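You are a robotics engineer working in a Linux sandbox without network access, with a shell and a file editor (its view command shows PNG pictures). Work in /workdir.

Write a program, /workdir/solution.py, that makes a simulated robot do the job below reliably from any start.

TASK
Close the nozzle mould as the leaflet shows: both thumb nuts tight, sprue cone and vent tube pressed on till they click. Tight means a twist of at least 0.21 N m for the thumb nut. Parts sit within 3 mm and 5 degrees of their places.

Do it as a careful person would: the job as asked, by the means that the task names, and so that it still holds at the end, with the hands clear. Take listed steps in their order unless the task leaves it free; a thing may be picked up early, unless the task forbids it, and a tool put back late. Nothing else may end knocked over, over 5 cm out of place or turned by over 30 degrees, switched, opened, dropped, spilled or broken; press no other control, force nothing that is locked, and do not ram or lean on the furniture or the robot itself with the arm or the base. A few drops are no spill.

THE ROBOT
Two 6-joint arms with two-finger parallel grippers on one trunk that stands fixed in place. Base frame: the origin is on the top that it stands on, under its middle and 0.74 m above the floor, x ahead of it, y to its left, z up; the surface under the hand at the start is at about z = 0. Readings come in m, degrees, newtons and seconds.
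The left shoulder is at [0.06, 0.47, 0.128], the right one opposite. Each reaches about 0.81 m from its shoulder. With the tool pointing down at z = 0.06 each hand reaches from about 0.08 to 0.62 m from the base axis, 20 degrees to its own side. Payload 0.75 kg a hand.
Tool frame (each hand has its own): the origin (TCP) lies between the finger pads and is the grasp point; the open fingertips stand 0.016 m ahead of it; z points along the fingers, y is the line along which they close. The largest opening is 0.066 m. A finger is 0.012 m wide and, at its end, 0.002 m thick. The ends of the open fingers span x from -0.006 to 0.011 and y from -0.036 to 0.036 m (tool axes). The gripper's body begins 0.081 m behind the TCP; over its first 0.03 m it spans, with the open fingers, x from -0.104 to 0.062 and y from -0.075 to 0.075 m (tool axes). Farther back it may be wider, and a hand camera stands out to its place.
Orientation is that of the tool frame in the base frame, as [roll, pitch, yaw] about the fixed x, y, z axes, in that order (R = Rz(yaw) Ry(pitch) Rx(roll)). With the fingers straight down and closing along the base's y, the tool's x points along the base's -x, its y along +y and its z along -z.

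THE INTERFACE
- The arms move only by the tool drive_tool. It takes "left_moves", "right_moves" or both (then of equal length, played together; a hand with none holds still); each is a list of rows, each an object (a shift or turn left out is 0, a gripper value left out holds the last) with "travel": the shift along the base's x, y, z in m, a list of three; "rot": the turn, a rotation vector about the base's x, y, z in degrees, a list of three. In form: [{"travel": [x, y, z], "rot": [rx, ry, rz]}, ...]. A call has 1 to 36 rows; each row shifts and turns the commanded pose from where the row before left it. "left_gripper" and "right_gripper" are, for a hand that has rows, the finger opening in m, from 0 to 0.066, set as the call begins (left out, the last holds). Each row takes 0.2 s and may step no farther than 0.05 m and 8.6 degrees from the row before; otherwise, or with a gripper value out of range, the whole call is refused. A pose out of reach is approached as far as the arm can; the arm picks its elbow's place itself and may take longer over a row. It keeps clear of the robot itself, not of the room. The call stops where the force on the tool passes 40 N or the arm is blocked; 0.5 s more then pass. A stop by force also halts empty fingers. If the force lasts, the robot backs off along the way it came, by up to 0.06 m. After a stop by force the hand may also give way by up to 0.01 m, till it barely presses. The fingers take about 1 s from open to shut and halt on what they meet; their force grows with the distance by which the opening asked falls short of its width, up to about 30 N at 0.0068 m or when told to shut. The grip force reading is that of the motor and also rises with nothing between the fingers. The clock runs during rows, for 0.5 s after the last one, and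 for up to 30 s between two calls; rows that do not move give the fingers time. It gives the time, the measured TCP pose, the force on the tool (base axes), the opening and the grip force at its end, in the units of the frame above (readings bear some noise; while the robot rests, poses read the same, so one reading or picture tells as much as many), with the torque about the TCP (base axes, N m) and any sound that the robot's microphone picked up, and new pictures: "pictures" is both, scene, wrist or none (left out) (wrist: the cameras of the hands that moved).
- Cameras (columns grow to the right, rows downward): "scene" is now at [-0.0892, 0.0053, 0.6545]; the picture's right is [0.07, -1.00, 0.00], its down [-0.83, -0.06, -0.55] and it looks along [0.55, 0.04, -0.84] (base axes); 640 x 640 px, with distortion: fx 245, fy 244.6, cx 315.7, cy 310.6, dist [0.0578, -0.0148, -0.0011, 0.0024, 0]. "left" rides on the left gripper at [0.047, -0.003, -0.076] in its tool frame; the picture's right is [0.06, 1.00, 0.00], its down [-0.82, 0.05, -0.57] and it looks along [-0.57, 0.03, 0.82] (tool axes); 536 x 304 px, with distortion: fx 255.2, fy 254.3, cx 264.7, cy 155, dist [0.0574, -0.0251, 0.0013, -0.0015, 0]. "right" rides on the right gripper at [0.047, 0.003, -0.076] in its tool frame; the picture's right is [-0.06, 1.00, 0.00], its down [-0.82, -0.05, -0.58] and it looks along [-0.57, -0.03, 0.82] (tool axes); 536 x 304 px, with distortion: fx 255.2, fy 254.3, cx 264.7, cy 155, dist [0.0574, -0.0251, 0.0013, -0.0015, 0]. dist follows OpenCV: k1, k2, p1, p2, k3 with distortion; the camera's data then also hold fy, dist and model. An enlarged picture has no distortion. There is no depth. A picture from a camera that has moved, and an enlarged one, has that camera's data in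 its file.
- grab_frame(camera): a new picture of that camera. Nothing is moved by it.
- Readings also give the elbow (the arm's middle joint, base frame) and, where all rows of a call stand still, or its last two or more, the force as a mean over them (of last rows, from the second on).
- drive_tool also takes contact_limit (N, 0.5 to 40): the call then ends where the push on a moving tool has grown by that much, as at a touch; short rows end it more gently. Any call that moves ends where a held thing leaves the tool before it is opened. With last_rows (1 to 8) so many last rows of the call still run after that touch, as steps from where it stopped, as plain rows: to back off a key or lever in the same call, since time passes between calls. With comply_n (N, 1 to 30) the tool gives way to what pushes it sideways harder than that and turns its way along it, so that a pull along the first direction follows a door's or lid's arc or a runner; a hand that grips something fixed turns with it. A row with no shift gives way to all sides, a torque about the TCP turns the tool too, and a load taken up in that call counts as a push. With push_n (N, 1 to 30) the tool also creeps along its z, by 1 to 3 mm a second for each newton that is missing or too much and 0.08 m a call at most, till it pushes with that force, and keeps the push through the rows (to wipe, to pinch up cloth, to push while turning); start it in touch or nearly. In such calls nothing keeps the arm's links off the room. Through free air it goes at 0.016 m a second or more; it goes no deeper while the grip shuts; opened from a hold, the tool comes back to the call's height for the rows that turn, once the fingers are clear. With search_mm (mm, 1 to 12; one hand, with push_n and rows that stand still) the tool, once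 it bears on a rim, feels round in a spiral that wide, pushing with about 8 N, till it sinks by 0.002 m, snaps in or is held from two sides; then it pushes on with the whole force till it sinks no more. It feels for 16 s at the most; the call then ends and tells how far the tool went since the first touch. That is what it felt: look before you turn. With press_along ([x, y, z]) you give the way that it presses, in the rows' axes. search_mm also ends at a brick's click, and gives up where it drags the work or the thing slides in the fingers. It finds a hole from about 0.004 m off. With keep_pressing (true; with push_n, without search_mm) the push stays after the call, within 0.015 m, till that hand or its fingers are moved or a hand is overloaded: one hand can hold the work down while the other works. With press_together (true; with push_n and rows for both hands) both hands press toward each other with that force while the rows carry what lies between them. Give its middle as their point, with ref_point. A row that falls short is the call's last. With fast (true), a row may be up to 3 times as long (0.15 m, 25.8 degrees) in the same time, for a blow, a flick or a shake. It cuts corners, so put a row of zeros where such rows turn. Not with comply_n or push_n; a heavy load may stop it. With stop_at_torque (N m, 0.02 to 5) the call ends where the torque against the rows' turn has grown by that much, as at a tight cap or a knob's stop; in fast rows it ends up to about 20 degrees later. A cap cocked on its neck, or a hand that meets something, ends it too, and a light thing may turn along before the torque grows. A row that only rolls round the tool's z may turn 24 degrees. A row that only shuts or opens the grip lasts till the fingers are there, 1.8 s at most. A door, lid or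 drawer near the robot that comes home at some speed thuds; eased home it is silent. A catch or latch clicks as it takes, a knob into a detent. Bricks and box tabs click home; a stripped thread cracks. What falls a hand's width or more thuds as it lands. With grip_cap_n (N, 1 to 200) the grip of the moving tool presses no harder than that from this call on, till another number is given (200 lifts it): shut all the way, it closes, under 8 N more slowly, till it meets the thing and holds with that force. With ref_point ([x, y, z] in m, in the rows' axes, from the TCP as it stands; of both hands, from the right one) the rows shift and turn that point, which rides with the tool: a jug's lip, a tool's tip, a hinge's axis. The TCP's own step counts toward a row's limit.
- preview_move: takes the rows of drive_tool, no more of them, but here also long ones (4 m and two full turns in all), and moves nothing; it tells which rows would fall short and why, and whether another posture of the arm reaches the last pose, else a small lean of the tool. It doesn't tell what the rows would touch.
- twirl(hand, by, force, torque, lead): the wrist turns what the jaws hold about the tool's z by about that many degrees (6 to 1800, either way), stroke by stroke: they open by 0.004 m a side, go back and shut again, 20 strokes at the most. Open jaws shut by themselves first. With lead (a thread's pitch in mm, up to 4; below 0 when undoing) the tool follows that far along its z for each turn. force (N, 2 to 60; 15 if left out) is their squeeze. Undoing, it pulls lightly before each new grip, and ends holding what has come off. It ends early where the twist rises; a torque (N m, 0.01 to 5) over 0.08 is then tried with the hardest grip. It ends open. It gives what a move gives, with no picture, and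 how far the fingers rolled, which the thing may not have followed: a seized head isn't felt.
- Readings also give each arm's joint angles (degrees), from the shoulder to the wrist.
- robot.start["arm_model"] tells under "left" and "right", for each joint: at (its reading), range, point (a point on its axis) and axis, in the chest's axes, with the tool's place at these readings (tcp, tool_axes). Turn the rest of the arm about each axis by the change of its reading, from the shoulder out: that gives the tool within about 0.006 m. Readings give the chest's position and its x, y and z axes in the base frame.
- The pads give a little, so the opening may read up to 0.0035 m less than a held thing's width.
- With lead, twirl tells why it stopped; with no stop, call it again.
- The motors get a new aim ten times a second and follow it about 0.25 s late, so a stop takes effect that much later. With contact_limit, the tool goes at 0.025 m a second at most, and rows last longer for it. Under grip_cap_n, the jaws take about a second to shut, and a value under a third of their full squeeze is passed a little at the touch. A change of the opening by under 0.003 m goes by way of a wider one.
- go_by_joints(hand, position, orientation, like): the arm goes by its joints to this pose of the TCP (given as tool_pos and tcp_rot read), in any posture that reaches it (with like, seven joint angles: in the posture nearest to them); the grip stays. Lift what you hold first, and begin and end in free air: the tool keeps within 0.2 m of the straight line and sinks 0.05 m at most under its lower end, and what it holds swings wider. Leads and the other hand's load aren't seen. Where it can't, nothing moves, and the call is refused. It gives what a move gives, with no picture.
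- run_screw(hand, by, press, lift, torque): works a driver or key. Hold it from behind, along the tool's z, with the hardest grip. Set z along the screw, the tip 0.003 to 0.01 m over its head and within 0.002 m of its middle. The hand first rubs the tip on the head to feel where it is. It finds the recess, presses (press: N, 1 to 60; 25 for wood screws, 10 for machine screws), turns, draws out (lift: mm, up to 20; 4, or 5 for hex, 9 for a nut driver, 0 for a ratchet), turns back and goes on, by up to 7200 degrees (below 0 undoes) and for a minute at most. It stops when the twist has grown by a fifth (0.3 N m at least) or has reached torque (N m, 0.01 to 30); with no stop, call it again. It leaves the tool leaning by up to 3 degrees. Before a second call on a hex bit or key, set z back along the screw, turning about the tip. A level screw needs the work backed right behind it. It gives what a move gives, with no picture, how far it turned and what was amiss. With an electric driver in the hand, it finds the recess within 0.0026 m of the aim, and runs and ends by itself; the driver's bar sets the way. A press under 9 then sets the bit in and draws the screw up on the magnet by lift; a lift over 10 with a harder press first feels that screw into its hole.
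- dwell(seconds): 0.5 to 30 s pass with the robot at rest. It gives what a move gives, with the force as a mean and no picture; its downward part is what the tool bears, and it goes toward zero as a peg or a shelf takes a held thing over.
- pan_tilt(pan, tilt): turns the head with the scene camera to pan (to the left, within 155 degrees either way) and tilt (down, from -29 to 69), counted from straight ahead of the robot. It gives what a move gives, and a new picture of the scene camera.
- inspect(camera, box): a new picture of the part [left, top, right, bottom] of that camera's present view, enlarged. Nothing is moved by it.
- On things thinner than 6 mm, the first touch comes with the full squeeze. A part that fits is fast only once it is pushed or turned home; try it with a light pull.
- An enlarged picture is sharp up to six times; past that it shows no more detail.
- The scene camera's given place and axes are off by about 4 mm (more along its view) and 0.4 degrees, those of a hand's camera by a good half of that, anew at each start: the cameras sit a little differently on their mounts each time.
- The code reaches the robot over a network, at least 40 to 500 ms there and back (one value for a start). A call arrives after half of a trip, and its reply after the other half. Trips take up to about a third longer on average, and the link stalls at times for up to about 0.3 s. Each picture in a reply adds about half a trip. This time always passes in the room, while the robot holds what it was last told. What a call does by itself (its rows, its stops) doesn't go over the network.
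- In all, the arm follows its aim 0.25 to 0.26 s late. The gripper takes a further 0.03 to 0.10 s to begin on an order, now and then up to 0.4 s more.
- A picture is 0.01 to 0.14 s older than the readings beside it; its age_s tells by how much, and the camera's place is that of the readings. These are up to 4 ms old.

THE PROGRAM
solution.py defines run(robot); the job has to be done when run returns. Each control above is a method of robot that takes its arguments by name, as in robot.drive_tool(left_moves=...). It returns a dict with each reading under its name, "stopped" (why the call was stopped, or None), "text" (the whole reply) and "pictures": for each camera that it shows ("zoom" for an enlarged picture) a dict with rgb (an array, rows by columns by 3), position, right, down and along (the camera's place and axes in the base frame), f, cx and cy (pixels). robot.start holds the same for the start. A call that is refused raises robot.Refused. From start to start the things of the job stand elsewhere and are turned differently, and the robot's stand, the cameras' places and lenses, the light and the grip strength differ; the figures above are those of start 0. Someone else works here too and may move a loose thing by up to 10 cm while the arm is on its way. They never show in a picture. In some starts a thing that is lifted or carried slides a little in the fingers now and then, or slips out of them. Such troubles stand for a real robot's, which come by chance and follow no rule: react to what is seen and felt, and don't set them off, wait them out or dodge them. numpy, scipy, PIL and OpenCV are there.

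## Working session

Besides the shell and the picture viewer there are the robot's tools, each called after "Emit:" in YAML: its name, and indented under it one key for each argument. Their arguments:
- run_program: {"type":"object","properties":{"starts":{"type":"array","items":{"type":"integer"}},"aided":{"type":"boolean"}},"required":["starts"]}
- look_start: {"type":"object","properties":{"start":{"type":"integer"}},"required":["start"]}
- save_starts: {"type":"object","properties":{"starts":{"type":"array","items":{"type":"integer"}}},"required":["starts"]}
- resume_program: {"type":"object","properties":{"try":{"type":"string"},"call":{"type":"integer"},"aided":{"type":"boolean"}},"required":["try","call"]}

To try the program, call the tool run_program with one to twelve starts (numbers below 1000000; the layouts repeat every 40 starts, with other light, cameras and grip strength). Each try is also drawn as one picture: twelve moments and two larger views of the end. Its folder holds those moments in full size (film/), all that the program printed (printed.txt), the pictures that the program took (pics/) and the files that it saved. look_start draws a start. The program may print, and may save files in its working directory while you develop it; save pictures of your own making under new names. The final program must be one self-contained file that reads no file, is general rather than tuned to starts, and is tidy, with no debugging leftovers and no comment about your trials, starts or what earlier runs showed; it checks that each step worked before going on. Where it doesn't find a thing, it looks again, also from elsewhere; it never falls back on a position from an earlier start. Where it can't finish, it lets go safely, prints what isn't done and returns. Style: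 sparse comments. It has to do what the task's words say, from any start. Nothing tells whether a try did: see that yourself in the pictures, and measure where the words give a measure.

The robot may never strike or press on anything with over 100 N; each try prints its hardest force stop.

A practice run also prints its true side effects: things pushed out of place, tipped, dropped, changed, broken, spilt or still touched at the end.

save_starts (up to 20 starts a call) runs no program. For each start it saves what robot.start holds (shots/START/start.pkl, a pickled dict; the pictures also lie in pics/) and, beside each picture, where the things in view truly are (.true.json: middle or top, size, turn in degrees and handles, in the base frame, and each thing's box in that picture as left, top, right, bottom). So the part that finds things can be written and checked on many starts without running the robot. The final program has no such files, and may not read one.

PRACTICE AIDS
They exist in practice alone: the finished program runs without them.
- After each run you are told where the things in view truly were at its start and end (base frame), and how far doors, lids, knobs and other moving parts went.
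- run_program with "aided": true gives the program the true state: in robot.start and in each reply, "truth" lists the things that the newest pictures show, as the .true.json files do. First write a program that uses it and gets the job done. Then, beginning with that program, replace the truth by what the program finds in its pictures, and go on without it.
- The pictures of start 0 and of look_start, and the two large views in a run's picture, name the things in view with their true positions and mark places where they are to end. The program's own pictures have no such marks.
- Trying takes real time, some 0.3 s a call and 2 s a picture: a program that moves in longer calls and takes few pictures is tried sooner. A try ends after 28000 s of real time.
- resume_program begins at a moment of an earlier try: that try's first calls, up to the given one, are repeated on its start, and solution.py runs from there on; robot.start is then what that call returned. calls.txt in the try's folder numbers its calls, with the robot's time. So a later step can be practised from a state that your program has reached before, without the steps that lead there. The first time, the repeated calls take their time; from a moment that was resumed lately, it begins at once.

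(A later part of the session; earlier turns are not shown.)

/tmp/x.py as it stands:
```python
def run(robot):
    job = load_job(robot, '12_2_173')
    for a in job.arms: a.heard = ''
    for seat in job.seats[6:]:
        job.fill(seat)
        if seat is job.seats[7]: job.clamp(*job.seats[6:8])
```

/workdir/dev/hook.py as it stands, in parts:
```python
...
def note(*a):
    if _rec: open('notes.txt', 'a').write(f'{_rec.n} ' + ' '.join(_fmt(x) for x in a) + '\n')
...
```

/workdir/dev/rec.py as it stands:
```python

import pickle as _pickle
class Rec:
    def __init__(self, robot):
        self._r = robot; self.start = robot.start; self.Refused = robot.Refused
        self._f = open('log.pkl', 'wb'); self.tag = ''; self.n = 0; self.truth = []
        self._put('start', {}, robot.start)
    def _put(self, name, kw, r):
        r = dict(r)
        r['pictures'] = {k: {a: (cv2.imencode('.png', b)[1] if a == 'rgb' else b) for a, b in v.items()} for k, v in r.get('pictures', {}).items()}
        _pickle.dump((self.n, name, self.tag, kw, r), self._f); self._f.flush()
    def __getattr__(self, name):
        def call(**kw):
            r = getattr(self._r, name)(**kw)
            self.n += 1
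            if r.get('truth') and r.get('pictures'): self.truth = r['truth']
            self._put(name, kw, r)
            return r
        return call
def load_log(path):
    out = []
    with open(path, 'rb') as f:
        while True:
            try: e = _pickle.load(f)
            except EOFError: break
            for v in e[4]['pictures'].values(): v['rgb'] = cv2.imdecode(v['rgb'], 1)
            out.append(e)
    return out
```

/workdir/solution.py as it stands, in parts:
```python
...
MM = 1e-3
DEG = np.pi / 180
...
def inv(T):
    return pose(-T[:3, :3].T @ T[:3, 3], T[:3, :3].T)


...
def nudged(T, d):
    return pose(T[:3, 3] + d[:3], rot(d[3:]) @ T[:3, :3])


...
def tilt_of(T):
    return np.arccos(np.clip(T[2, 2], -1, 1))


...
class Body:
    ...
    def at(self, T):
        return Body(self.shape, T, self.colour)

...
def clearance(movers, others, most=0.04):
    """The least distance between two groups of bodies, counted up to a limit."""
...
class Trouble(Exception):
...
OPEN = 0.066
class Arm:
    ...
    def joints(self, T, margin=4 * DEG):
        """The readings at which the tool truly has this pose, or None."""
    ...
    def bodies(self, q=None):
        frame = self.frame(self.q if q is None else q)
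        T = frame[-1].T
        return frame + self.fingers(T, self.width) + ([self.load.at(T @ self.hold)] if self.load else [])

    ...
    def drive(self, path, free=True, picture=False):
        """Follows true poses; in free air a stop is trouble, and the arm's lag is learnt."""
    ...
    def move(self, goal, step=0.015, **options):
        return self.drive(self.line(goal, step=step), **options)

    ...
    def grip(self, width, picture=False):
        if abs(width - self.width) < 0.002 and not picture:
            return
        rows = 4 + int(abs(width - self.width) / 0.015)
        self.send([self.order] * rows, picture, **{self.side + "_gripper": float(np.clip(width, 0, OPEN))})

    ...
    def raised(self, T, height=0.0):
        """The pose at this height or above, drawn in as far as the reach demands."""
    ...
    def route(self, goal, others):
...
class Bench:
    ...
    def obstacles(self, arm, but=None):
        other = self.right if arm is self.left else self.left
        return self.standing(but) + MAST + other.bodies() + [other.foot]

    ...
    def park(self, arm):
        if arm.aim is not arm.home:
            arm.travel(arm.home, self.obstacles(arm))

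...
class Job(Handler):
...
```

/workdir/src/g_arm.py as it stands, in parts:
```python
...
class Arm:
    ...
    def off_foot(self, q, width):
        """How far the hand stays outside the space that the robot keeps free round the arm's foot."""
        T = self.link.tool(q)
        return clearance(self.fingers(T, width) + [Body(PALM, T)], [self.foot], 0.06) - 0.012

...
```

```bash
cd /workdir && cat > dev/drop.py <<'EOF'

# dev harness: lets parts fall on purpose to practise the recovery
DROPS, DROP_KINDS, DROP_SEED, DROP_SHARE = 3, "core half clip lid nut cone tube", 0, (0.1, 1.0)
_carry = Job.carry
def _dropping(self, arm, T):
    if not hasattr(self, 'todo'):
        self.rng = np.random.default_rng(int(abs(sum(self.robot.start['left_tool_pos'])) * 1e4) + DROP_SEED)
        self.todo = list(self.rng.permutation(DROP_KINDS.split())[:DROPS])
        print('will drop', *self.todo)
    part = arm.load
    if part.kind not in self.todo or (part.kind in ('half', 'clip', 'nut') and self.rng.random() < 0.3):
        return _carry(self, arm, T)
    self.todo.remove(part.kind)
    for other in self.arms:
        if other is not arm:
            self.park(other)
    path = arm.route(arm.raised(T @ inv(arm.hold)), self.obstacles(arm))
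    arm.drive(path[:1 + int(len(path) * self.rng.uniform(*DROP_SHARE))])
    for _ in range(30):
        a = self.rng.uniform(0, 2 * np.pi)
        V = nudged(arm.aim, np.r_[0, 0, 0.005, np.array([np.cos(a), np.sin(a), 0]) * self.rng.uniform(5, 45) * DEG])
        q = arm.joints(V, 10 * DEG)
        if q is not None and clearance(arm.bodies(q), self.obstacles(arm)) > 0.008 and arm.off_foot(q, OPEN) > 0.005:
            arm.move(V)
            break
    note('DROP', part.kind, part.at(arm.T @ arm.hold).middle / MM, 180 - tilt_of(arm.T) / DEG)
    arm.grip(OPEN)
    arm.grip(0)
    arm.order, arm.aim, arm.adrift = arm.order, arm.T, True
    raise Trouble('dropped on purpose')
Job.carry = _dropping
EOF
cat > build.sh <<'EOF'
cd /workdir; cat src/*.py dev/rec.py dev/hook.py > solution.py; for x in "$@"; do if [ -f "dev/$x.py" ]; then cat "dev/$x.py" >> solution.py; else echo "$x" >> solution.py; fi; done; python3 -m py_compile solution.py
EOF
sh build.sh drop
```

```text
(no output)
```

Emit:
run_program:
  starts: [9,11,12,13,14,15,16,17,18,19,23,31]
  aided: true

```text
start 9: the program ran to its end; ended at 1661 s after 705 calls; force stops 0; side effects: none; picture: runs/019_start9/film.png
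truly, at the start (base frame, m): oval core middle [0.438, 0.14, 0.025], turned 93.0 degrees; mould half middle [0.283, 0.433, 0.028], turned -88.0 degrees; flange clip middle [0.426, -0.303, 0.022], turned 25.0 degrees; mould half middle [0.151, 0.156, 0.028], turned -110.0 degrees; flange clip middle [0.4, -0.115, 0.022], turned 60.0 degrees; mould lid middle [0.444, 0.402, 0.01], turned -66.0 degrees; thumb nut middle [0.482, -0.007, 0.008], turned -133.0 degrees; thumb nut middle [0.269, -0.159, 0.008], turned 32.0 degrees; sprue cone middle [0.31, -0.09, 0.019], turned 130.0 degrees; vent tube middle [0.481, 0.177, 0.02], turned -62.0 degrees; mould base plate middle [0.33, 0.15, 0.048], turned -90.0 degrees; leaflet middle [0.651, 0.138, 0.133], turned -90.0 degrees
truly, at the end (base frame, m): oval core middle [0.33, 0.15, 0.039], turned 90.0 degrees; mould half middle [0.303, 0.15, 0.042], turned 90.0 degrees; flange clip middle [0.33, 0.088, 0.036], turned -90.0 degrees; mould half middle [0.357, 0.149, 0.042], turned -90.0 degrees; flange clip middle [0.331, 0.21, 0.036], turned 90.0 degrees; mould lid middle [0.433, 0.435, 0.01], turned -77.0 degrees; thumb nut middle [0.482, -0.007, 0.008], turned -133.0 degrees; thumb nut middle [0.269, -0.159, 0.008], turned 32.0 degrees; sprue cone middle [0.31, -0.09, 0.019], turned 130.0 degrees; vent tube middle [0.481, 0.177, 0.02], turned -62.0 degrees; spoke cross middle [0.39, -0.895, 0.006], turned -45.0 degrees; casting resin can middle [0.69, 0.7, 0.061], turned -70.0 degrees
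will drop half nut lid
far half: dropped on purpose
lid: dropped on purpose
lid: the left arm was stopped on its way: stopped in row 9 (left hand): the held thing left the tool; the commanded pose is now the measured one
lid: the left arm was stopped on its way: stopped in row 9 (left hand): the held thing left the tool; the commanded pose is now the measured one
lid: the left arm was stopped on its way: stopped in row 9 (left hand): the held thing left the tool; the commanded pose is now the measured one
lid: the left arm was stopped on its way: stopped in row 9 (left hand): the held thing left the tool; the commanded pose is now the measured one
lid: the left arm was stopped on its way: stopped in row 7 (left hand): the held thing left the tool; the commanded pose is now the measured one
lid: the lid did not come within reach
lid: the left arm was stopped on its way: stopped in row 6 (left hand): the held thing left the tool; the commanded pose is now the measured one
Stopped: lid failed. Not done: lid, right nut, left nut, sprue cone, vent tube, tightening.

start 11: the program ran to its end; ended at 881 s after 323 calls; force stops 0; side effects: none; picture: runs/019_start11/film.png
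truly, at the start (base frame, m): oval core middle [0.178, -0.222, 0.025], turned 22.0 degrees; mould half middle [0.313, 0.389, 0.028], turned -88.0 degrees; flange clip middle [0.2, -0.001, 0.022], turned 168.0 degrees; mould half middle [0.163, 0.259, 0.028], turned -53.0 degrees; flange clip middle [0.45, 0.07, 0.022], turned -180.0 degrees; mould lid middle [0.396, 0.376, 0.01], turned -95.0 degrees; thumb nut middle [0.269, -0.172, 0.008], turned 106.0 degrees; thumb nut middle [0.467, -0.155, 0.008], turned -164.0 degrees; sprue cone middle [0.378, -0.085, 0.019], turned 16.0 degrees; vent tube middle [0.322, -0.234, 0.02], turned 16.0 degrees; mould base plate middle [0.33, 0.15, 0.048], turned -90.0 degrees; leaflet middle [0.648, 0.239, 0.133], turned -91.0 degrees
truly, at the end (base frame, m): oval core middle [0.33, 0.149, 0.039], turned 90.0 degrees; mould half middle [0.303, 0.15, 0.042], turned 90.0 degrees; flange clip middle [0.33, 0.088, 0.036], turned -91.0 degrees; mould half middle [0.357, 0.149, 0.042], turned -90.0 degrees; flange clip middle [0.331, 0.21, 0.036], turned 89.0 degrees; mould lid middle [0.398, 0.21, 0.022], turned -58.0 degrees; thumb nut middle [0.269, -0.172, 0.008], turned 106.0 degrees; thumb nut middle [0.467, -0.155, 0.008], turned -164.0 degrees; sprue cone middle [0.378, -0.085, 0.019], turned 16.0 degrees; vent tube middle [0.322, -0.234, 0.02], turned 16.0 degrees; spoke cross middle [0.39, -0.895, 0.006], turned -45.0 degrees
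will drop lid core cone
core: dropped on purpose
lid: dropped on purpose
lid: there is no way to take the lid
lid: there is no way to take the lid
lid: there is no way to take the lid
lid: there is no way to take the lid
lid: there is no way to take the lid
lid: there is no way to take the lid
lid: there is no way to take the lid
Stopped: lid failed. Not done: lid, right nut, left nut, sprue cone, vent tube, tightening.

start 12: the program ran to its end; ended at 1582 s after 626 calls; force stops 0; side effects: none; picture: runs/019_start12/film.png
truly, at the start (base frame, m): oval core middle [0.341, -0.177, 0.025], turned 138.0 degrees; mould half middle [0.124, 0.29, 0.028], turned 71.0 degrees; flange clip middle [0.335, -0.106, 0.022], turned -66.0 degrees; mould half middle [0.33, 0.421, 0.028], turned -33.0 degrees; flange clip middle [0.18, -0.125, 0.022], turned 18.0 degrees; mould lid middle [0.495, 0.339, 0.01], turned -102.0 degrees; thumb nut middle [0.348, -0.305, 0.008], turned -156.0 degrees; thumb nut middle [0.465, 0.039, 0.008], turned 152.0 degrees; sprue cone middle [0.487, -0.064, 0.019], turned 51.0 degrees; vent tube middle [0.186, 0.008, 0.02], turned 77.0 degrees; mould base plate middle [0.33, 0.15, 0.048], turned -90.0 degrees; leaflet middle [0.659, 0.127, 0.133], turned -89.0 degrees
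truly, at the end (base frame, m): mould half middle [0.357, 0.149, 0.042], turned -90.0 degrees; flange clip middle [0.331, 0.211, 0.036], turned 90.0 degrees; mould half middle [0.303, 0.15, 0.042], turned 90.0 degrees; flange clip middle [0.329, 0.09, 0.036], turned -90.0 degrees; mould lid middle [0.33, 0.15, 0.08], turned -90.0 degrees; thumb nut middle [0.33, 0.071, 0.088], turned -115.0 degrees; thumb nut middle [0.33, 0.228, 0.088], turned 104.0 degrees; sprue cone middle [0.33, 0.17, 0.099], turned 136.0 degrees; vent tube middle [0.33, 0.124, 0.1], turned -28.0 degrees; spoke cross middle [0.39, -0.895, 0.006], turned -45.0 degrees; casting resin can middle [0.69, 0.7, 0.061], turned -70.0 degrees
will drop cone clip nut
right clip: dropped on purpose
right clip: the right arm was stopped on its way: stopped in row 8 (right hand): the held thing left the tool; the commanded pose is now the measured one
left nut: dropped on purpose
left nut: the left arm was stopped on its way: stopped in row 9 (left hand): the held thing left the tool; the commanded pose is now the measured one
sprue cone: dropped on purpose

start 13: the program ran to its end; ended at 409 s after 196 calls; force stops 0; side effects: none; picture: runs/019_start13/film.png
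truly, at the start (base frame, m): oval core middle [0.223, 0.085, 0.025], turned -30.0 degrees; mould half middle [0.16, 0.208, 0.028], turned 32.0 degrees; flange clip middle [0.286, -0.194, 0.022], turned 26.0 degrees; mould half middle [0.337, 0.303, 0.028], turned 103.0 degrees; flange clip middle [0.255, -0.059, 0.022], turned -1.0 degrees; mould lid middle [0.5, 0.323, 0.01], turned -107.0 degrees; thumb nut middle [0.454, 0.102, 0.008], turned 85.0 degrees; thumb nut middle [0.326, -0.081, 0.008], turned -127.0 degrees; sprue cone middle [0.434, -0.021, 0.019], turned 34.0 degrees; vent tube middle [0.38, -0.331, 0.02], turned 74.0 degrees; mould base plate middle [0.33, 0.1, 0.048], turned -90.0 degrees; leaflet middle [0.601, -0.006, 0.133], turned -92.0 degrees
truly, at the end (base frame, m): oval core middle [0.209, 0.188, 0.025], turned -160.0 degrees; mould half middle [0.16, 0.207, 0.028], turned 33.0 degrees; flange clip middle [0.286, -0.194, 0.022], turned 26.0 degrees; mould half middle [0.337, 0.303, 0.028], turned 103.0 degrees; flange clip middle [0.255, -0.059, 0.022], turned -1.0 degrees; mould lid middle [0.5, 0.323, 0.01], turned -107.0 degrees; thumb nut middle [0.454, 0.102, 0.008], turned 85.0 degrees; thumb nut middle [0.326, -0.081, 0.008], turned -127.0 degrees; sprue cone middle [0.434, -0.021, 0.019], turned 34.0 degrees; vent tube middle [0.38, -0.331, 0.02], turned 74.0 degrees; spoke cross middle [0.39, -0.945, 0.006], turned -45.0 degrees
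will drop core cone lid
core: dropped on purpose
core: there is no way to take the core
core: there is no way to take the core
core: there is no way to take the core
core: there is no way to take the core
core: there is no way to take the core
core: there is no way to take the core
core: there is no way to take the core
Stopped: core failed. Not done: core, far half, near half, right clip, left clip, lid, right nut, left nut, sprue cone, vent tube, tightening.

start 14: the program ran to its end; ended at 1498 s after 538 calls; force stops 0; side effects: none; picture: runs/019_start14/film.png
truly, at the start (base frame, m): oval core middle [0.217, 0.009, 0.025], turned 151.0 degrees; mould half middle [0.303, 0.379, 0.028], turned 72.0 degrees; flange clip middle [0.371, -0.084, 0.022], turned 168.0 degrees; mould half middle [0.104, 0.176, 0.028], turned 89.0 degrees; flange clip middle [0.399, 0.007, 0.022], turned 84.0 degrees; mould lid middle [0.414, 0.417, 0.01], turned 99.0 degrees; thumb nut middle [0.278, -0.061, 0.008], turned 73.0 degrees; thumb nut middle [0.537, -0.202, 0.008], turned 133.0 degrees; sprue cone middle [0.316, -0.121, 0.019], turned -179.0 degrees; vent tube middle [0.229, 0.063, 0.02], turned -23.0 degrees; mould base plate middle [0.33, 0.15, 0.048], turned -90.0 degrees; leaflet middle [0.638, 0.174, 0.133], turned -96.0 degrees
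truly, at the end (base frame, m): mould half middle [0.303, 0.15, 0.042], turned 90.0 degrees; flange clip middle [0.33, 0.089, 0.036], turned -90.0 degrees; mould half middle [0.357, 0.149, 0.042], turned -90.0 degrees; flange clip middle [0.331, 0.211, 0.036], turned 90.0 degrees; mould lid middle [0.33, 0.149, 0.08], turned -90.0 degrees; thumb nut middle [0.33, 0.228, 0.088], turned 18.0 degrees; thumb nut middle [0.33, 0.071, 0.088], turned 24.0 degrees; sprue cone middle [0.33, 0.169, 0.099], turned -103.0 degrees; vent tube middle [0.33, 0.123, 0.1], turned 58.0 degrees; spoke cross middle [0.39, -0.895, 0.006], turned -45.0 degrees
will drop nut half clip
far half: dropped on purpose
right clip: dropped on purpose
right nut: dropped on purpose

start 15: the program ran to its end; ended at 2034 s after 833 calls; force stops 0; side effects: none; picture: runs/019_start15/film.png
truly, at the start (base frame, m): oval core middle [0.053, -0.102, 0.025], turned -18.0 degrees; mould half middle [0.293, 0.266, 0.028], turned -144.0 degrees; flange clip middle [0.411, -0.295, 0.022], turned 72.0 degrees; mould half middle [0.161, 0.145, 0.028], turned -9.0 degrees; flange clip middle [0.456, -0.006, 0.022], turned 50.0 degrees; mould lid middle [0.509, 0.37, 0.01], turned -67.0 degrees; thumb nut middle [0.167, -0.102, 0.008], turned 16.0 degrees; thumb nut middle [0.275, -0.215, 0.008], turned -14.0 degrees; sprue cone middle [0.168, -0.005, 0.019], turned -163.0 degrees; vent tube middle [0.191, -0.153, 0.02], turned -16.0 degrees; mould base plate middle [0.33, 0.05, 0.048], turned -90.0 degrees; leaflet middle [0.655, 0.031, 0.133], turned -89.0 degrees
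truly, at the end (base frame, m): oval core middle [0.33, 0.05, 0.039], turned -90.0 degrees; mould half middle [0.303, 0.05, 0.042], turned 89.0 degrees; flange clip middle [0.33, -0.01, 0.036], turned -90.0 degrees; mould half middle [0.357, 0.049, 0.042], turned -90.0 degrees; flange clip middle [0.332, 0.109, 0.036], turned 90.0 degrees; mould lid middle [0.485, 0.402, 0.01], turned -51.0 degrees; thumb nut middle [0.167, -0.102, 0.008], turned 16.0 degrees; thumb nut middle [0.275, -0.215, 0.008], turned -14.0 degrees; sprue cone middle [0.168, -0.005, 0.019], turned -163.0 degrees; vent tube middle [0.191, -0.153, 0.02], turned -16.0 degrees; casting resin can middle [0.69, 0.6, 0.061], turned -70.0 degrees
will drop nut lid half
far half: dropped on purpose
lid: the lid is not where it was
lid: dropped on purpose
lid: the left arm was stopped on its way: stopped in row 9 (left hand): the held thing left the tool; the commanded pose is now the measured one
lid: the left arm was stopped on its way: stopped in row 9 (left hand): the held thing left the tool; the commanded pose is now the measured one
lid: the lid did not come within reach
lid: the lid did not come within reach
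lid: the lid did not come within reach
lid: the lid did not come within reach
Stopped: lid failed. Not done: lid, right nut, left nut, sprue cone, vent tube, tightening.

start 16: the program ran to its end; ended at 1409 s after 582 calls; force stops 0; side effects: none; picture: runs/019_start16/film.png
truly, at the start (base frame, m): oval core middle [0.36, -0.173, 0.025], turned -94.0 degrees; mould half middle [0.411, 0.365, 0.028], turned -10.0 degrees; flange clip middle [0.528, -0.104, 0.022], turned -18.0 degrees; mould half middle [0.172, 0.177, 0.028], turned 118.0 degrees; flange clip middle [0.37, -0.319, 0.022], turned -82.0 degrees; mould lid middle [0.323, 0.49, 0.01], turned -24.0 degrees; thumb nut middle [0.39, -0.094, 0.008], turned 65.0 degrees; thumb nut middle [0.313, 0.0, 0.008], turned -147.0 degrees; sprue cone middle [0.46, 0.077, 0.019], turned 87.0 degrees; vent tube middle [0.174, 0.082, 0.02], turned 71.0 degrees; mould base plate middle [0.33, 0.15, 0.048], turned -90.0 degrees; leaflet middle [0.645, 0.165, 0.133], turned -84.0 degrees
truly, at the end (base frame, m): mould half middle [0.303, 0.15, 0.042], turned 90.0 degrees; flange clip middle [0.331, 0.211, 0.036], turned 90.0 degrees; mould half middle [0.357, 0.15, 0.042], turned -90.0 degrees; flange clip middle [0.33, 0.089, 0.036], turned -90.0 degrees; mould lid middle [0.33, 0.149, 0.08], turned -90.0 degrees; thumb nut middle [0.33, 0.072, 0.088], turned -88.0 degrees; thumb nut middle [0.33, 0.229, 0.088], turned -116.0 degrees; sprue cone middle [0.33, 0.169, 0.099], turned 116.0 degrees; vent tube middle [0.33, 0.123, 0.1], turned 109.0 degrees; spoke cross middle [0.39, -0.895, 0.006], turned -45.0 degrees
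will drop tube nut core
core: dropped on purpose
left clip: the clip is not where it was
right nut: dropped on purpose
vent tube: dropped on purpose

start 17: the program ran to its end; ended at 860 s after 339 calls; force stops 0; side effects: none; picture: runs/019_start17/film.png
truly, at the start (base frame, m): oval core middle [0.334, -0.077, 0.025], turned -161.0 degrees; mould half middle [0.195, 0.253, 0.028], turned -84.0 degrees; flange clip middle [0.512, 0.12, 0.022], turned 167.0 degrees; mould half middle [0.294, 0.46, 0.028], turned -87.0 degrees; flange clip middle [0.308, -0.215, 0.022], turned 144.0 degrees; mould lid middle [0.481, 0.347, 0.01], turned 77.0 degrees; thumb nut middle [0.425, -0.158, 0.008], turned 94.0 degrees; thumb nut middle [0.496, -0.048, 0.008], turned -175.0 degrees; sprue cone middle [0.219, -0.054, 0.019], turned 4.0 degrees; vent tube middle [0.473, 0.043, 0.02], turned -144.0 degrees; mould base plate middle [0.33, 0.15, 0.048], turned -90.0 degrees; leaflet middle [0.649, 0.15, 0.133], turned -90.0 degrees
truly, at the end (base frame, m): oval core middle [0.331, 0.149, 0.039], turned 90.0 degrees; mould half middle [0.357, 0.15, 0.042], turned -90.0 degrees; flange clip middle [0.512, 0.12, 0.022], turned 167.0 degrees; mould half middle [0.303, 0.15, 0.042], turned 90.0 degrees; flange clip middle [0.331, 0.087, 0.036], turned -90.0 degrees; mould lid middle [0.481, 0.347, 0.01], turned 77.0 degrees; thumb nut middle [0.425, -0.158, 0.008], turned 94.0 degrees; thumb nut middle [0.496, -0.048, 0.008], turned -175.0 degrees; sprue cone middle [0.219, -0.054, 0.019], turned 4.0 degrees; vent tube middle [0.473, 0.043, 0.02], turned -144.0 degrees; spoke cross middle [0.39, -0.895, 0.006], turned -45.0 degrees
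will drop nut tube lid
near half: the left arm was stopped on its way: stopped in row 9 (left hand): the held thing left the tool; the commanded pose is now the measured one
right clip: the right clip does not sit right
right clip: the clip is not where it was
right clip: the clip is not where it was
right clip: the clip is not where it was
right clip: the clip is not where it was
right clip: the clip is not where it was
right clip: the clip is not where it was
right clip: the clip is not where it was
Stopped: right clip failed. Not done: right clip, left clip, lid, right nut, left nut, sprue cone, vent tube, tightening.

start 18: the program ran to its end; ended at 1542 s after 604 calls; force stops 0; side effects: none; picture: runs/019_start18/film.png
truly, at the start (base frame, m): oval core middle [0.316, -0.343, 0.025], turned 152.0 degrees; mould half middle [0.182, 0.257, 0.028], turned -5.0 degrees; flange clip middle [0.494, 0.12, 0.022], turned -36.0 degrees; mould half middle [0.351, 0.295, 0.028], turned -113.0 degrees; flange clip middle [0.582, -0.254, 0.022], turned 134.0 degrees; mould lid middle [0.469, 0.333, 0.01], turned -94.0 degrees; thumb nut middle [0.397, -0.164, 0.008], turned 129.0 degrees; thumb nut middle [0.431, -0.104, 0.008], turned 64.0 degrees; sprue cone middle [0.251, -0.274, 0.019], turned -15.0 degrees; vent tube middle [0.188, -0.088, 0.02], turned -68.0 degrees; mould base plate middle [0.33, 0.1, 0.048], turned -90.0 degrees; leaflet middle [0.666, 0.144, 0.133], turned -90.0 degrees
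truly, at the end (base frame, m): mould half middle [0.351, 0.099, 0.042], turned -93.0 degrees; flange clip middle [0.328, 0.161, 0.036], turned 87.0 degrees; mould half middle [0.297, 0.103, 0.042], turned 87.0 degrees; flange clip middle [0.32, 0.04, 0.036], turned -93.0 degrees; mould lid middle [0.325, 0.1, 0.08], turned -93.0 degrees; thumb nut middle [0.32, 0.023, 0.088], turned 165.0 degrees; thumb nut middle [0.328, 0.179, 0.088], turned 136.0 degrees; sprue cone middle [0.326, 0.12, 0.099], turned 155.0 degrees; vent tube middle [0.323, 0.075, 0.1], turned 24.0 degrees; spoke cross middle [0.39, -0.945, 0.006], turned -45.0 degrees; casting resin can middle [0.69, 0.65, 0.061], turned -70.0 degrees
core: the core is not where it was
will drop core cone clip
core: dropped on purpose
right clip: dropped on purpose
sprue cone: dropped on purpose

start 19: the program ran to its end; ended at 2047 s after 754 calls; force stops 0; side effects: none; picture: runs/019_start19/film.png
truly, at the start (base frame, m): oval core middle [0.126, 0.055, 0.025], turned 12.0 degrees; mould half middle [0.176, 0.184, 0.028], turned 81.0 degrees; flange clip middle [0.195, -0.209, 0.022], turned 146.0 degrees; mould half middle [0.213, 0.357, 0.028], turned 10.0 degrees; flange clip middle [0.131, -0.154, 0.022], turned -43.0 degrees; mould lid middle [0.449, 0.281, 0.01], turned -103.0 degrees; thumb nut middle [0.482, 0.012, 0.008], turned -15.0 degrees; thumb nut middle [0.156, -0.067, 0.008], turned -47.0 degrees; sprue cone middle [0.317, -0.132, 0.019], turned 7.0 degrees; vent tube middle [0.323, -0.273, 0.02], turned 126.0 degrees; mould base plate middle [0.33, 0.05, 0.048], turned -90.0 degrees; leaflet middle [0.66, 0.071, 0.133], turned -92.0 degrees
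truly, at the end (base frame, m): oval core middle [0.33, 0.049, 0.039], turned -90.0 degrees; mould half middle [0.357, 0.05, 0.042], turned -90.0 degrees; flange clip middle [0.331, -0.01, 0.036], turned -90.0 degrees; mould half middle [0.303, 0.05, 0.042], turned 90.0 degrees; flange clip middle [0.33, 0.112, 0.036], turned 90.0 degrees; mould lid middle [0.422, 0.295, 0.01], turned -111.0 degrees; thumb nut middle [0.482, 0.012, 0.008], turned -15.0 degrees; thumb nut middle [0.156, -0.067, 0.008], turned -47.0 degrees; sprue cone middle [0.322, -0.25, 0.017], turned 32.0 degrees; vent tube middle [0.335, -0.3, 0.008], turned -10.0 degrees; casting resin can middle [0.69, 0.6, 0.061], turned -70.0 degrees
will drop clip nut lid
right clip: dropped on purpose
lid: the left arm was stopped on its way: stopped in row 9 (left hand): the held thing left the tool; the commanded pose is now the measured one
lid: dropped on purpose
lid: the left arm was stopped on its way: stopped in row 9 (left hand): the held thing left the tool; the commanded pose is now the measured one
lid: the left arm was stopped on its way: stopped in row 9 (left hand): the held thing left the tool; the commanded pose is now the measured one
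lid: the left arm was stopped on its way: stopped in row 9 (left hand): the held thing left the tool; the commanded pose is now the measured one
lid: the lid did not come within reach
lid: the lid did not come within reach
lid: the lid did not come within reach
Stopped: lid failed. Not done: lid, right nut, left nut, sprue cone, vent tube, tightening.

start 23: the program ran to its end; ended at 415 s after 171 calls; force stops 0; side effects: none; picture: runs/019_start23/film.png
truly, at the start (base frame, m): oval core middle [0.243, -0.213, 0.025], turned 74.0 degrees; mould half middle [0.123, 0.318, 0.028], turned -51.0 degrees; flange clip middle [0.107, -0.233, 0.022], turned -133.0 degrees; mould half middle [0.29, 0.39, 0.028], turned 74.0 degrees; flange clip middle [0.13, 0.16, 0.022], turned -163.0 degrees; mould lid middle [0.402, 0.389, 0.01], turned -86.0 degrees; thumb nut middle [0.465, -0.217, 0.008], turned -26.0 degrees; thumb nut middle [0.233, -0.002, 0.008], turned 162.0 degrees; sprue cone middle [0.418, 0.133, 0.019], turned 41.0 degrees; vent tube middle [0.418, -0.107, 0.02], turned -165.0 degrees; mould base plate middle [0.28, 0.15, 0.048], turned -90.0 degrees; leaflet middle [0.611, 0.115, 0.133], turned -88.0 degrees
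truly, at the end (base frame, m): oval core middle [0.28, 0.149, 0.039], turned 90.0 degrees; mould half middle [0.306, 0.149, 0.042], turned -90.0 degrees; flange clip middle [0.107, -0.233, 0.022], turned -133.0 degrees; mould half middle [0.31, 0.318, 0.034], turned 111.0 degrees; flange clip middle [0.13, 0.16, 0.022], turned -163.0 degrees; mould lid middle [0.402, 0.389, 0.01], turned -86.0 degrees; thumb nut middle [0.465, -0.217, 0.008], turned -26.0 degrees; thumb nut middle [0.233, -0.002, 0.008], turned 162.0 degrees; sprue cone middle [0.418, 0.133, 0.019], turned 41.0 degrees; vent tube middle [0.418, -0.107, 0.02], turned -165.0 degrees; mould base plate middle [0.28, 0.15, 0.048], turned -90.0 degrees
will drop half cone lid
near half: the half is not where it was
near half: dropped on purpose
near half: the half is not where it was
near half: the left arm has no free way
near half: the left arm has no free way
near half: the left arm has no free way
near half: the left arm has no free way
near half: a pose is out of the left arm's reach
Stopped: near half failed. Not done: near half, right clip, left clip, lid, right nut, left nut, sprue cone, vent tube, tightening.
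The hands stay where they are: a pose is out of the left arm's reach.

start 31: the program ran to its end; ended at 1892 s after 688 calls; force stops 0; side effects: none; picture: runs/019_start31/film.png
truly, at the start (base frame, m): oval core middle [0.408, -0.076, 0.025], turned 16.0 degrees; mould half middle [0.082, 0.113, 0.028], turned 27.0 degrees; flange clip middle [0.304, -0.177, 0.022], turned -124.0 degrees; mould half middle [0.174, 0.332, 0.028], turned -39.0 degrees; flange clip middle [0.202, -0.247, 0.022], turned 122.0 degrees; mould lid middle [0.398, 0.248, 0.01], turned -91.0 degrees; thumb nut middle [0.28, -0.051, 0.008], turned 15.0 degrees; thumb nut middle [0.263, -0.282, 0.008], turned -109.0 degrees; sprue cone middle [0.158, -0.163, 0.019], turned 42.0 degrees; vent tube middle [0.211, -0.081, 0.02], turned 80.0 degrees; mould base plate middle [0.28, 0.15, 0.048], turned -90.0 degrees; leaflet middle [0.559, 0.238, 0.133], turned -85.0 degrees
truly, at the end (base frame, m): mould half middle [0.306, 0.151, 0.042], turned -90.0 degrees; flange clip middle [0.28, 0.21, 0.036], turned 90.0 degrees; mould half middle [0.252, 0.15, 0.042], turned 90.0 degrees; flange clip middle [0.279, 0.09, 0.036], turned -90.0 degrees; mould lid middle [0.279, 0.15, 0.08], turned -89.0 degrees; thumb nut middle [0.278, 0.229, 0.088], turned 136.0 degrees; thumb nut middle [0.28, 0.072, 0.088], turned -122.0 degrees; sprue cone middle [0.131, -0.029, 0.019], turned -3.0 degrees; vent tube middle [0.211, -0.081, 0.02], turned 80.0 degrees; spoke cross middle [0.34, -0.895, 0.006], turned -45.0 degrees; casting resin can middle [0.64, 0.7, 0.061], turned -70.0 degrees
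will drop cone clip nut
right clip: dropped on purpose
left nut: dropped on purpose
left nut: the left arm was stopped on its way: stopped in row 9 (left hand): the held thing left the tool; the commanded pose is now the measured one
left nut: the nut does not lie where it was put
sprue cone: dropped on purpose
sprue cone: there is no way to take the cone
sprue cone: there is no way to take the cone
sprue cone: there is no way to take the cone
sprue cone: there is no way to take the cone
sprue cone: there is no way to take the cone
sprue cone: there is no way to take the cone
sprue cone: there is no way to take the cone
Stopped: sprue cone failed. Not done: sprue cone, vent tube.
```

```bash
cd /workdir; cat > dev/n.sh <<'EOF'
# n.sh run start from to
awk -v a=$3 -v b=$4 '$1>=a && $1<=b' /workdir/runs/$(printf %03d $1)_start$2/notes.txt | grep -v "${5:-  look\|  hold\| review \|  confirm\| pick \|  exam}" | cut -c1-230
EOF
grep -n "===== lid" runs/019_start9/notes.txt | head -2;  sh dev/n.sh 19 9 190 330
```

```text
256:206 ===== lid 555.2
268:223 ===== lid 593.5
194 gripped 30.4 31.3 32.9
198 gauge [-1.9 -0.82 91.3 -0.01 0.09 -0.04] aim [-1.5 0.03 90.2] F [0.99 -0.93 2.6] []
199 gauge [-0.16 -0.17 68.6 -0.01 0.13 0.01] aim [1.1 0.02 67.0] F [0.58 -0.63 2.8] []
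200 gauge [0.21 0.18 58.3 0.03 0.18 0.04] aim [1.1 0.03 58.0] F [0.91 -1.2 2.9] []
201 gauge [0.45 -0.22 40.5 -0.22 0.34 0.10] aim [1.1 -0.05 40.0] F [0.26 -0.89 3.1] []
202 gauge [-0.41 -0.62 0.35 -0.02 -0.03 -0.02] aim [-0.19 0.00 -1.9] F [0.55 0.33 10.9] []
206 SEATED left clip [-0.11 -0.92 0.05 -0.06 -0.06 -0.22]
206 ===== lid 555.2
212 gripped 49.4 49.9 33.0
216 DROP lid [439.8 376.1 158.2] 38.9
218 TROUBLE lid dropped on purpose
223 ===== lid 593.5
227   guess lid [[0.95 0.51] [0.95 0.51] [0.93 178.7] [0.93 178.6] [0.86 0.52]]
232 CONFIRM lid [[0.94 179.4] [0.94 179.4] [0.91 0.40] [0.91 0.40]] [442.5 410.6 -2.7] off rest 0.58 -12.8 [TRUE [1.5 3.4 12.7] 0]
237 relay left lid [0.43 0.43] leans 0.00 0.00 tilts 180.0 180.0 49.9
242 gripped 49.4 49.9 32.4
249 relay left lid [0.43 0.43] leans 0.00 0.00 tilts 180.0 180.0 49.9
255 gripped 49.4 49.9 32.6
262 relay left lid [0.43 0.43] leans 0.00 0.00 tilts 180.0 180.0 49.9
269 gripped 49.4 49.9 33.1
270 TROUBLE lid the left arm was stopped on its way: stopped in row 9 (left hand): the held thing left the tool; the commanded pose is now the measured one
275 ===== lid 707.0
279   guess lid [[0.94 0.40] [0.94 0.48] [0.91 178.6] [0.91 178.6] [0.85 0.49]]
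284 CONFIRM lid [[0.93 179.4] [0.93 179.4] [0.92 0.38] [0.91 0.38]] [429.7 435.1 -2.3] off rest 0.58 -12.4 [TRUE [1.3 2.9 12.3] 0]
289 relay left lid [0.43 0.43] leans 0.00 0.00 tilts 180.0 180.0 49.9
294 gripped 49.4 49.9 33.1
301 relay left lid [0.43 0.43] leans 0.00 0.00 tilts 180.0 180.0 49.9
307 gripped 49.4 49.9 32.7
314 relay left lid [0.43 0.43] leans 0.00 0.00 tilts 180.0 180.0 49.9
321 gripped 49.4 49.9 33.0
328 relay left lid [0.43 0.43] leans 0.00 0.00 tilts 180.0 180.0 49.9
```

```bash
cd /workdir && for s in 9 11 12 13 14 15 16 17 18 19 23 31; do echo "== $s"; grep "DROP\|CONFIRM\|TROUBLE" runs/019_start$s/notes.txt | sed 's/the commanded pose is now the measured one//; s/was stopped on its way: stopped//' | awk '{k=$2 $3 $4 $5 $6; if ($2=="CONFIRM") k=$2 $3; c[k]++; if (c[k]<=2) print}' | grep -v purpose | cut -c1-170; done
```

```text
== 9
52 DROP half [174.4 151.7 172.6] 17.2
68 CONFIRM half [[0.87 90.0] [0.87 90.0] [0.69 89.7] [0.69 89.7]] [162.6 157.3 26.9] off rest 0.09 0.06 [TRUE [2.4 3.7 0.08] 90]
216 DROP lid [439.8 376.1 158.2] 38.9
232 CONFIRM lid [[0.94 179.4] [0.94 179.4] [0.91 0.40] [0.91 0.40]] [442.5 410.6 -2.7] off rest 0.58 -12.8 [TRUE [1.5 3.4 12.7] 0]
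270 TROUBLE lid the left arm  in row 9 (left hand): the held thing left the tool; 
284 CONFIRM lid [[0.93 179.4] [0.93 179.4] [0.92 0.38] [0.91 0.38]] [429.7 435.1 -2.3] off rest 0.58 -12.4 [TRUE [1.3 2.9 12.3] 0]
362 TROUBLE lid the left arm  in row 9 (left hand): the held thing left the tool; 
593 TROUBLE lid the lid did not come within reach
== 11
38 DROP core [180.1 -29.0 128.1] 15.3
56 CONFIRM core [[0.91 93.5] [0.91 93.5] [0.57 82.3] [0.43 103.3]] [133.1 -276.9 12.0] off rest 0.65 0.47 [TRUE [-3.1 -1.1 -0.02] 94]
183 DROP lid [372.0 217.0 156.5] 18.3
200 CONFIRM lid [[0.96 170.6] [0.95 170.6] [0.94 9.4] [0.63 5.6]] [398.8 213.0 10.8] off rest 9.4 -1.6 [TRUE [-0.76 -3.0 11.2] 10]
205 TROUBLE lid there is no way to take the lid
218 CONFIRM lid [[0.95 170.6] [0.95 170.5] [0.95 9.4] [0.62 5.7]] [398.7 212.7 11.2] off rest 9.5 -1.3 [TRUE [-0.69 -2.7 10.8] 10]
223 TROUBLE lid there is no way to take the lid
== 12
124 DROP clip [129.5 42.1 167.6] 20.3
141 CONFIRM clip [[0.87 89.1] [0.87 89.1] [0.87 90.9] [0.86 90.8]] [216.1 -50.6 13.3] off rest 0.94 1.4 [TRUE [7.9 3.6 -1.3] 90]
156 CONFIRM tube [[0.81 86.5] [0.81 93.2] [0.80 86.6] [0.79 86.2]] [304.7 -57.8 8.3] off rest 3.5 -0.76 [TRUE [8.3 3.8 -0.26] 90]
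165 TROUBLE right clip the right arm  in row 8 (right hand): the held thing left the tool; 
179 CONFIRM clip [[0.88 90.3] [0.88 90.3] [0.86 89.7] [0.86 89.7]] [213.6 -56.5 13.1] off rest 0.32 1.5 [TRUE [8.4 3.5 -1.1] 90]
344 DROP nut [456.1 23.2 90.7] 48.3
360 CONFIRM nut [[0.82 0.34] [0.82 0.37] [0.82 0.36] [0.58 179.7]] [464.3 10.8 6.3] off rest 0.34 -1.7 [TRUE [6.7 6.2 1.7] 0]
370 TROUBLE left nut the left arm  in row 9 (left hand): the held thing left the tool; 
384 CONFIRM nut [[0.83 0.70] [0.82 0.88] [0.82 0.85] [0.57 179.2]] [464.2 17.7 6.8] off rest 0.70 -1.3 [TRUE [8.8 5.3 1.2] 0]
536 DROP cone [298.5 11.0 104.6] 7.3
553 CONFIRM cone [[0.90 72.8] [0.89 72.9] [0.88 72.9] [0.88 72.9]] [284.9 11.0 16.9] off rest 0.64 -0.52 [TRUE [8.1 4.0 0.14] 73]
== 13
32 DROP core [325.1 100.7 145.3] 17.2
48 CONFIRM core [[0.87 179.9] [0.86 179.9] [0.86 179.9] [0.86 179.9]] [212.2 186.8 26.1] off rest 0.11 1.1 [TRUE [-3.2 1.2 -1.1] 180]
58 TROUBLE core there is no way to take the core
70 CONFIRM core [[0.86 179.9] [0.86 179.9] [0.86 179.9] [0.39 7.3]] [212.4 187.0 26.1] off rest 0.07 1.0 [TRUE [-3.4 1.0 -1.1] 180]
80 TROUBLE core there is no way to take the core
== 14
49 DROP half [136.7 146.6 191.8] 40.8
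66 CONFIRM half [[0.90 89.6] [0.76 90.1] [0.37 91.1] [0.35 86.2]] [78.6 158.2 27.3] off rest 0.41 0.20 [TRUE [-10.6 -3.2 -0.34] 90]
145 DROP clip [369.7 -50.5 110.7] 44.2
161 CONFIRM clip [[0.89 89.2] [0.88 89.2] [0.88 90.8] [0.88 90.8]] [412.1 -47.3 11.4] off rest 1.1 -0.65 [TRUE [-9.1 -4.7 0.64] 90]
259 DROP nut [272.0 4.3 92.1] 15.8
275 CONFIRM nut [[0.75 179.1] [0.75 179.0] [0.69 1.3] [0.69 1.2]] [232.8 -33.1 9.7] off rest 0.88 1.5 [TRUE [-8.8 -5.9 -1.7] 180]
== 15
52 DROP half [368.8 39.6 176.4] 37.7
68 CONFIRM half [[0.89 90.1] [0.78 90.1] [0.74 89.7] [0.73 89.6]] [397.0 18.7 40.9] off rest 12.5 0.90 [TRUE [-8.0 -4.7 0.10] 90]
91 CONFIRM clip [[0.91 0.70] [0.91 0.69] [0.91 0.69] [0.74 0.68]] [473.8 -22.5 23.2] off rest 0.69 1.0 [TRUE [-7.8 -3.5 -1.2] 0]
230 TROUBLE lid the lid is not where it was
242 CONFIRM lid [[0.89 179.4] [0.89 179.4] [0.89 179.4] [0.89 179.4]] [515.8 373.0 -1.6] off rest 0.59 -11.8 [TRUE [-6.8 -3.0 11.6] 0]
256 DROP lid [512.3 388.8 89.7] 43.3
272 CONFIRM lid [[0.86 179.6] [0.86 0.55] [0.86 0.55] [0.86 179.6]] [500.6 411.2 -0.70] off rest 0.37 -10.8 [TRUE [-6.6 -4.2 10.7] 0]
353 TROUBLE lid the left arm  in row 9 (left hand): the held thing left the tool; 
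380 TROUBLE lid the left arm  in row 9 (left hand): the held thing left the tool; 
495 TROUBLE lid the lid did not come within reach
607 TROUBLE lid the lid did not come within reach
== 16
38 DROP core [264.2 -57.7 104.3] 15.1
53 CONFIRM core [[0.92 0.27] [0.92 0.27] [0.92 0.27] [0.92 0.27]] [254.2 34.4 25.5] off rest 0.27 0.38 [TRUE [-2.2 3.6 -0.48] 0]
155 TROUBLE left clip the clip is not where it was
168 CONFIRM clip [[0.93 0.48] [0.93 0.48] [0.93 0.48] [0.76 0.38]] [509.8 -34.2 21.8] off rest 0.48 -0.32 [TRUE [-1.8 4.2 0.18] 0]
266 DROP nut [259.9 29.0 156.5] 31.3
282 CONFIRM nut [[0.85 179.5] [0.84 179.4] [0.84 179.5] [0.75 0.53]] [291.2 -19.5 7.9] off rest 0.54 -0.24 [TRUE [-2.2 2.5 0.10] 180]
523 DROP tube [202.8 86.4 172.6] 44.2
540 CONFIRM tube [[0.86 89.2] [0.84 88.7] [0.84 92.7] [0.84 91.4]] [106.0 -75.7 6.5] off rest 0.82 -1.6 [TRUE [-3.0 0.67 1.5] 90]
== 17
90 TROUBLE near half the left arm  in row 9 (left hand): the held thing left the tool; 
104 CONFIRM half [[0.93 0.07] [0.93 0.07] [0.92 0.14] [0.77 179.9]] [301.1 455.7 28.2] off rest 0.07 0.12 [TRUE [1.9 5.3 -0.17] 0]
173 TROUBLE right clip the right clip does not sit right
185 CONFIRM clip [[0.85 0.22] [0.85 0.19]] [326.5 82.5 36.1] off rest 0.22 14.0 [TRUE [4.5 4.5 -0.11] 0]
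195 TROUBLE right clip the clip is not where it was
208 CONFIRM clip [[0.85 0.23] [0.85 0.23] [0.85 0.23] [0.84 0.26]] [326.6 82.5 35.9] off rest 0.23 13.9 [TRUE [4.4 4.5 0.06] 0]
218 TROUBLE right clip the clip is not where it was
== 18
31 TROUBLE core the core is not where it was
44 CONFIRM core [[0.94 0.25] [0.93 0.26] [0.93 0.26] [0.93 0.26]] [230.2 -391.1 24.6] off rest 0.25 -0.50 [TRUE [-1.2 0.12 0.42] 0]
64 DROP core [242.9 -369.5 124.3] 33.3
80 CONFIRM core [[0.93 0.26] [0.93 0.26] [0.93 0.27] [0.93 0.27]] [230.2 -369.2 24.5] off rest 0.26 -0.58 [TRUE [-1.2 1.2 0.51] 0]
181 DROP clip [527.8 -199.7 102.6] 16.9
197 CONFIRM clip [[0.92 90.0] [0.92 90.0] [0.92 90.0] [0.91 90.0]] [563.4 -149.2 11.9] off rest 0.33 0.29 [TRUE [-0.36 1.2 0.11] 90]
517 DROP cone [256.5 -130.9 127.4] 36.9
533 CONFIRM cone [[0.89 72.7] [0.89 72.7] [0.89 72.7] [0.61 95.1]] [257.7 -168.7 16.6] off rest 0.50 -0.77 [TRUE [-4.7 2.7 0.37] 73]
543 CONFIRM tube [[0.90 0.64] [0.26 71.1] [0.25 108.4] [0.25 99.4]] [192.0 -93.7 26.3] off rest 0.64 6.2 [TRUE [-4.0 5.7 -6.3] 0]
== 19
90 DROP clip [304.4 -55.2 190.2] 19.2
106 CONFIRM clip [[0.87 89.7] [0.86 90.3] [0.86 90.3] [0.86 89.7]] [423.7 -172.0 15.8] off rest 0.27 0.00 [TRUE [-9.7 -3.0 0.23] 90]
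121 CONFIRM tube [[0.84 87.7] [0.83 92.3] [0.83 87.8] [0.83 87.6]] [345.4 -297.3 8.3] off rest 2.3 -0.30 [TRUE [-10.4 -2.7 -0.30] 90]
129 CONFIRM cone [[0.87 72.6] [0.86 72.7] [0.86 72.7] [0.86 72.6]] [332.1 -246.5 17.9] off rest 0.42 0.58 [TRUE [-10.1 -3.5 -0.93] 73]
206 TROUBLE lid the left arm  in row 9 (left hand): the held thing left the tool; 
220 CONFIRM lid [[0.92 179.5] [0.92 179.5] [0.92 179.6] [0.92 179.6]] [453.4 283.7 -2.6] off rest 0.48 -12.7 [TRUE [-7.4 -1.7 12.6] 0]
234 DROP lid [430.2 291.4 91.2] 29.8
250 CONFIRM lid [[0.93 179.7] [0.93 179.7] [0.91 0.46] [0.90 0.50]] [425.8 288.8 -0.21] off rest 0.30 -10.3 [TRUE [-6.8 -2.8 10.2] 0]
306 TROUBLE lid the left arm  in row 9 (left hand): the held thing left the tool; 
519 TROUBLE lid the lid did not come within reach
635 TROUBLE lid the lid did not come within reach
== 23
84 TROUBLE near half the half is not where it was
97 CONFIRM half [[0.95 0.25] [0.95 0.25] [0.75 179.8] [0.75 179.8]] [268.5 476.1 28.3] off rest 0.25 0.01 [TRUE [8.5 -5.1 -0.32] 0]
117 DROP half [319.6 359.2 197.7] 35.1
133 CONFIRM half [[0.93 92.0] [0.93 92.0] [0.78 88.0] [0.78 88.0]] [301.6 324.2 34.8] off rest 5.7 1.3 [TRUE [8.4 -6.2 -0.78] 92]
153 TROUBLE near half the half is not where it was
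157 TROUBLE near half the left arm has no free way
161 TROUBLE near half the left arm has no free way
170 TROUBLE near half a pose is out of the left arm's reach
== 31
120 DROP clip [280.0 92.1 169.6] 10.0
136 CONFIRM clip [[0.89 90.4] [0.89 90.4] [0.89 89.6] [0.88 89.6]] [374.8 76.5 11.8] off rest 0.89 -0.12 [TRUE [1.2 0.54 0.25] 90]
318 DROP nut [284.9 220.5 160.4] 26.9
334 CONFIRM nut [[0.81 179.6] [0.80 179.7] [0.79 179.6] [0.72 0.45]] [440.7 268.2 8.1] off rest 0.37 0.05 [TRUE [2.3 0.80 -0.14] 180]
345 TROUBLE left nut the left arm  in row 9 (left hand): the held thing left the tool; 
359 CONFIRM nut [[0.79 179.6] [0.78 179.6] [0.77 179.5] [0.69 0.38]] [438.2 282.9 8.3] off rest 0.42 0.21 [TRUE [2.8 1.1 -0.32] 180]
376 TROUBLE left nut the nut does not lie where it was put
572 DROP cone [171.1 -132.2 108.8] 26.4
590 CONFIRM cone [[0.88 179.7] [0.34 90.1] [0.34 81.4] [0.30 11.2]] [130.1 -28.8 18.7] off rest 0.31 -0.40 [TRUE [0.95 -0.20 0.28] 180]
592 TROUBLE sprue cone there is no way to take the cone
605 CONFIRM cone [[0.89 179.7] [0.34 9.1] [0.33 90.0] [0.30 79.1]] [130.3 -28.7 18.6] off rest 0.29 -0.49 [TRUE [0.74 -0.28 0.39] 180]
607 TROUBLE sprue cone there is no way to take the cone
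```

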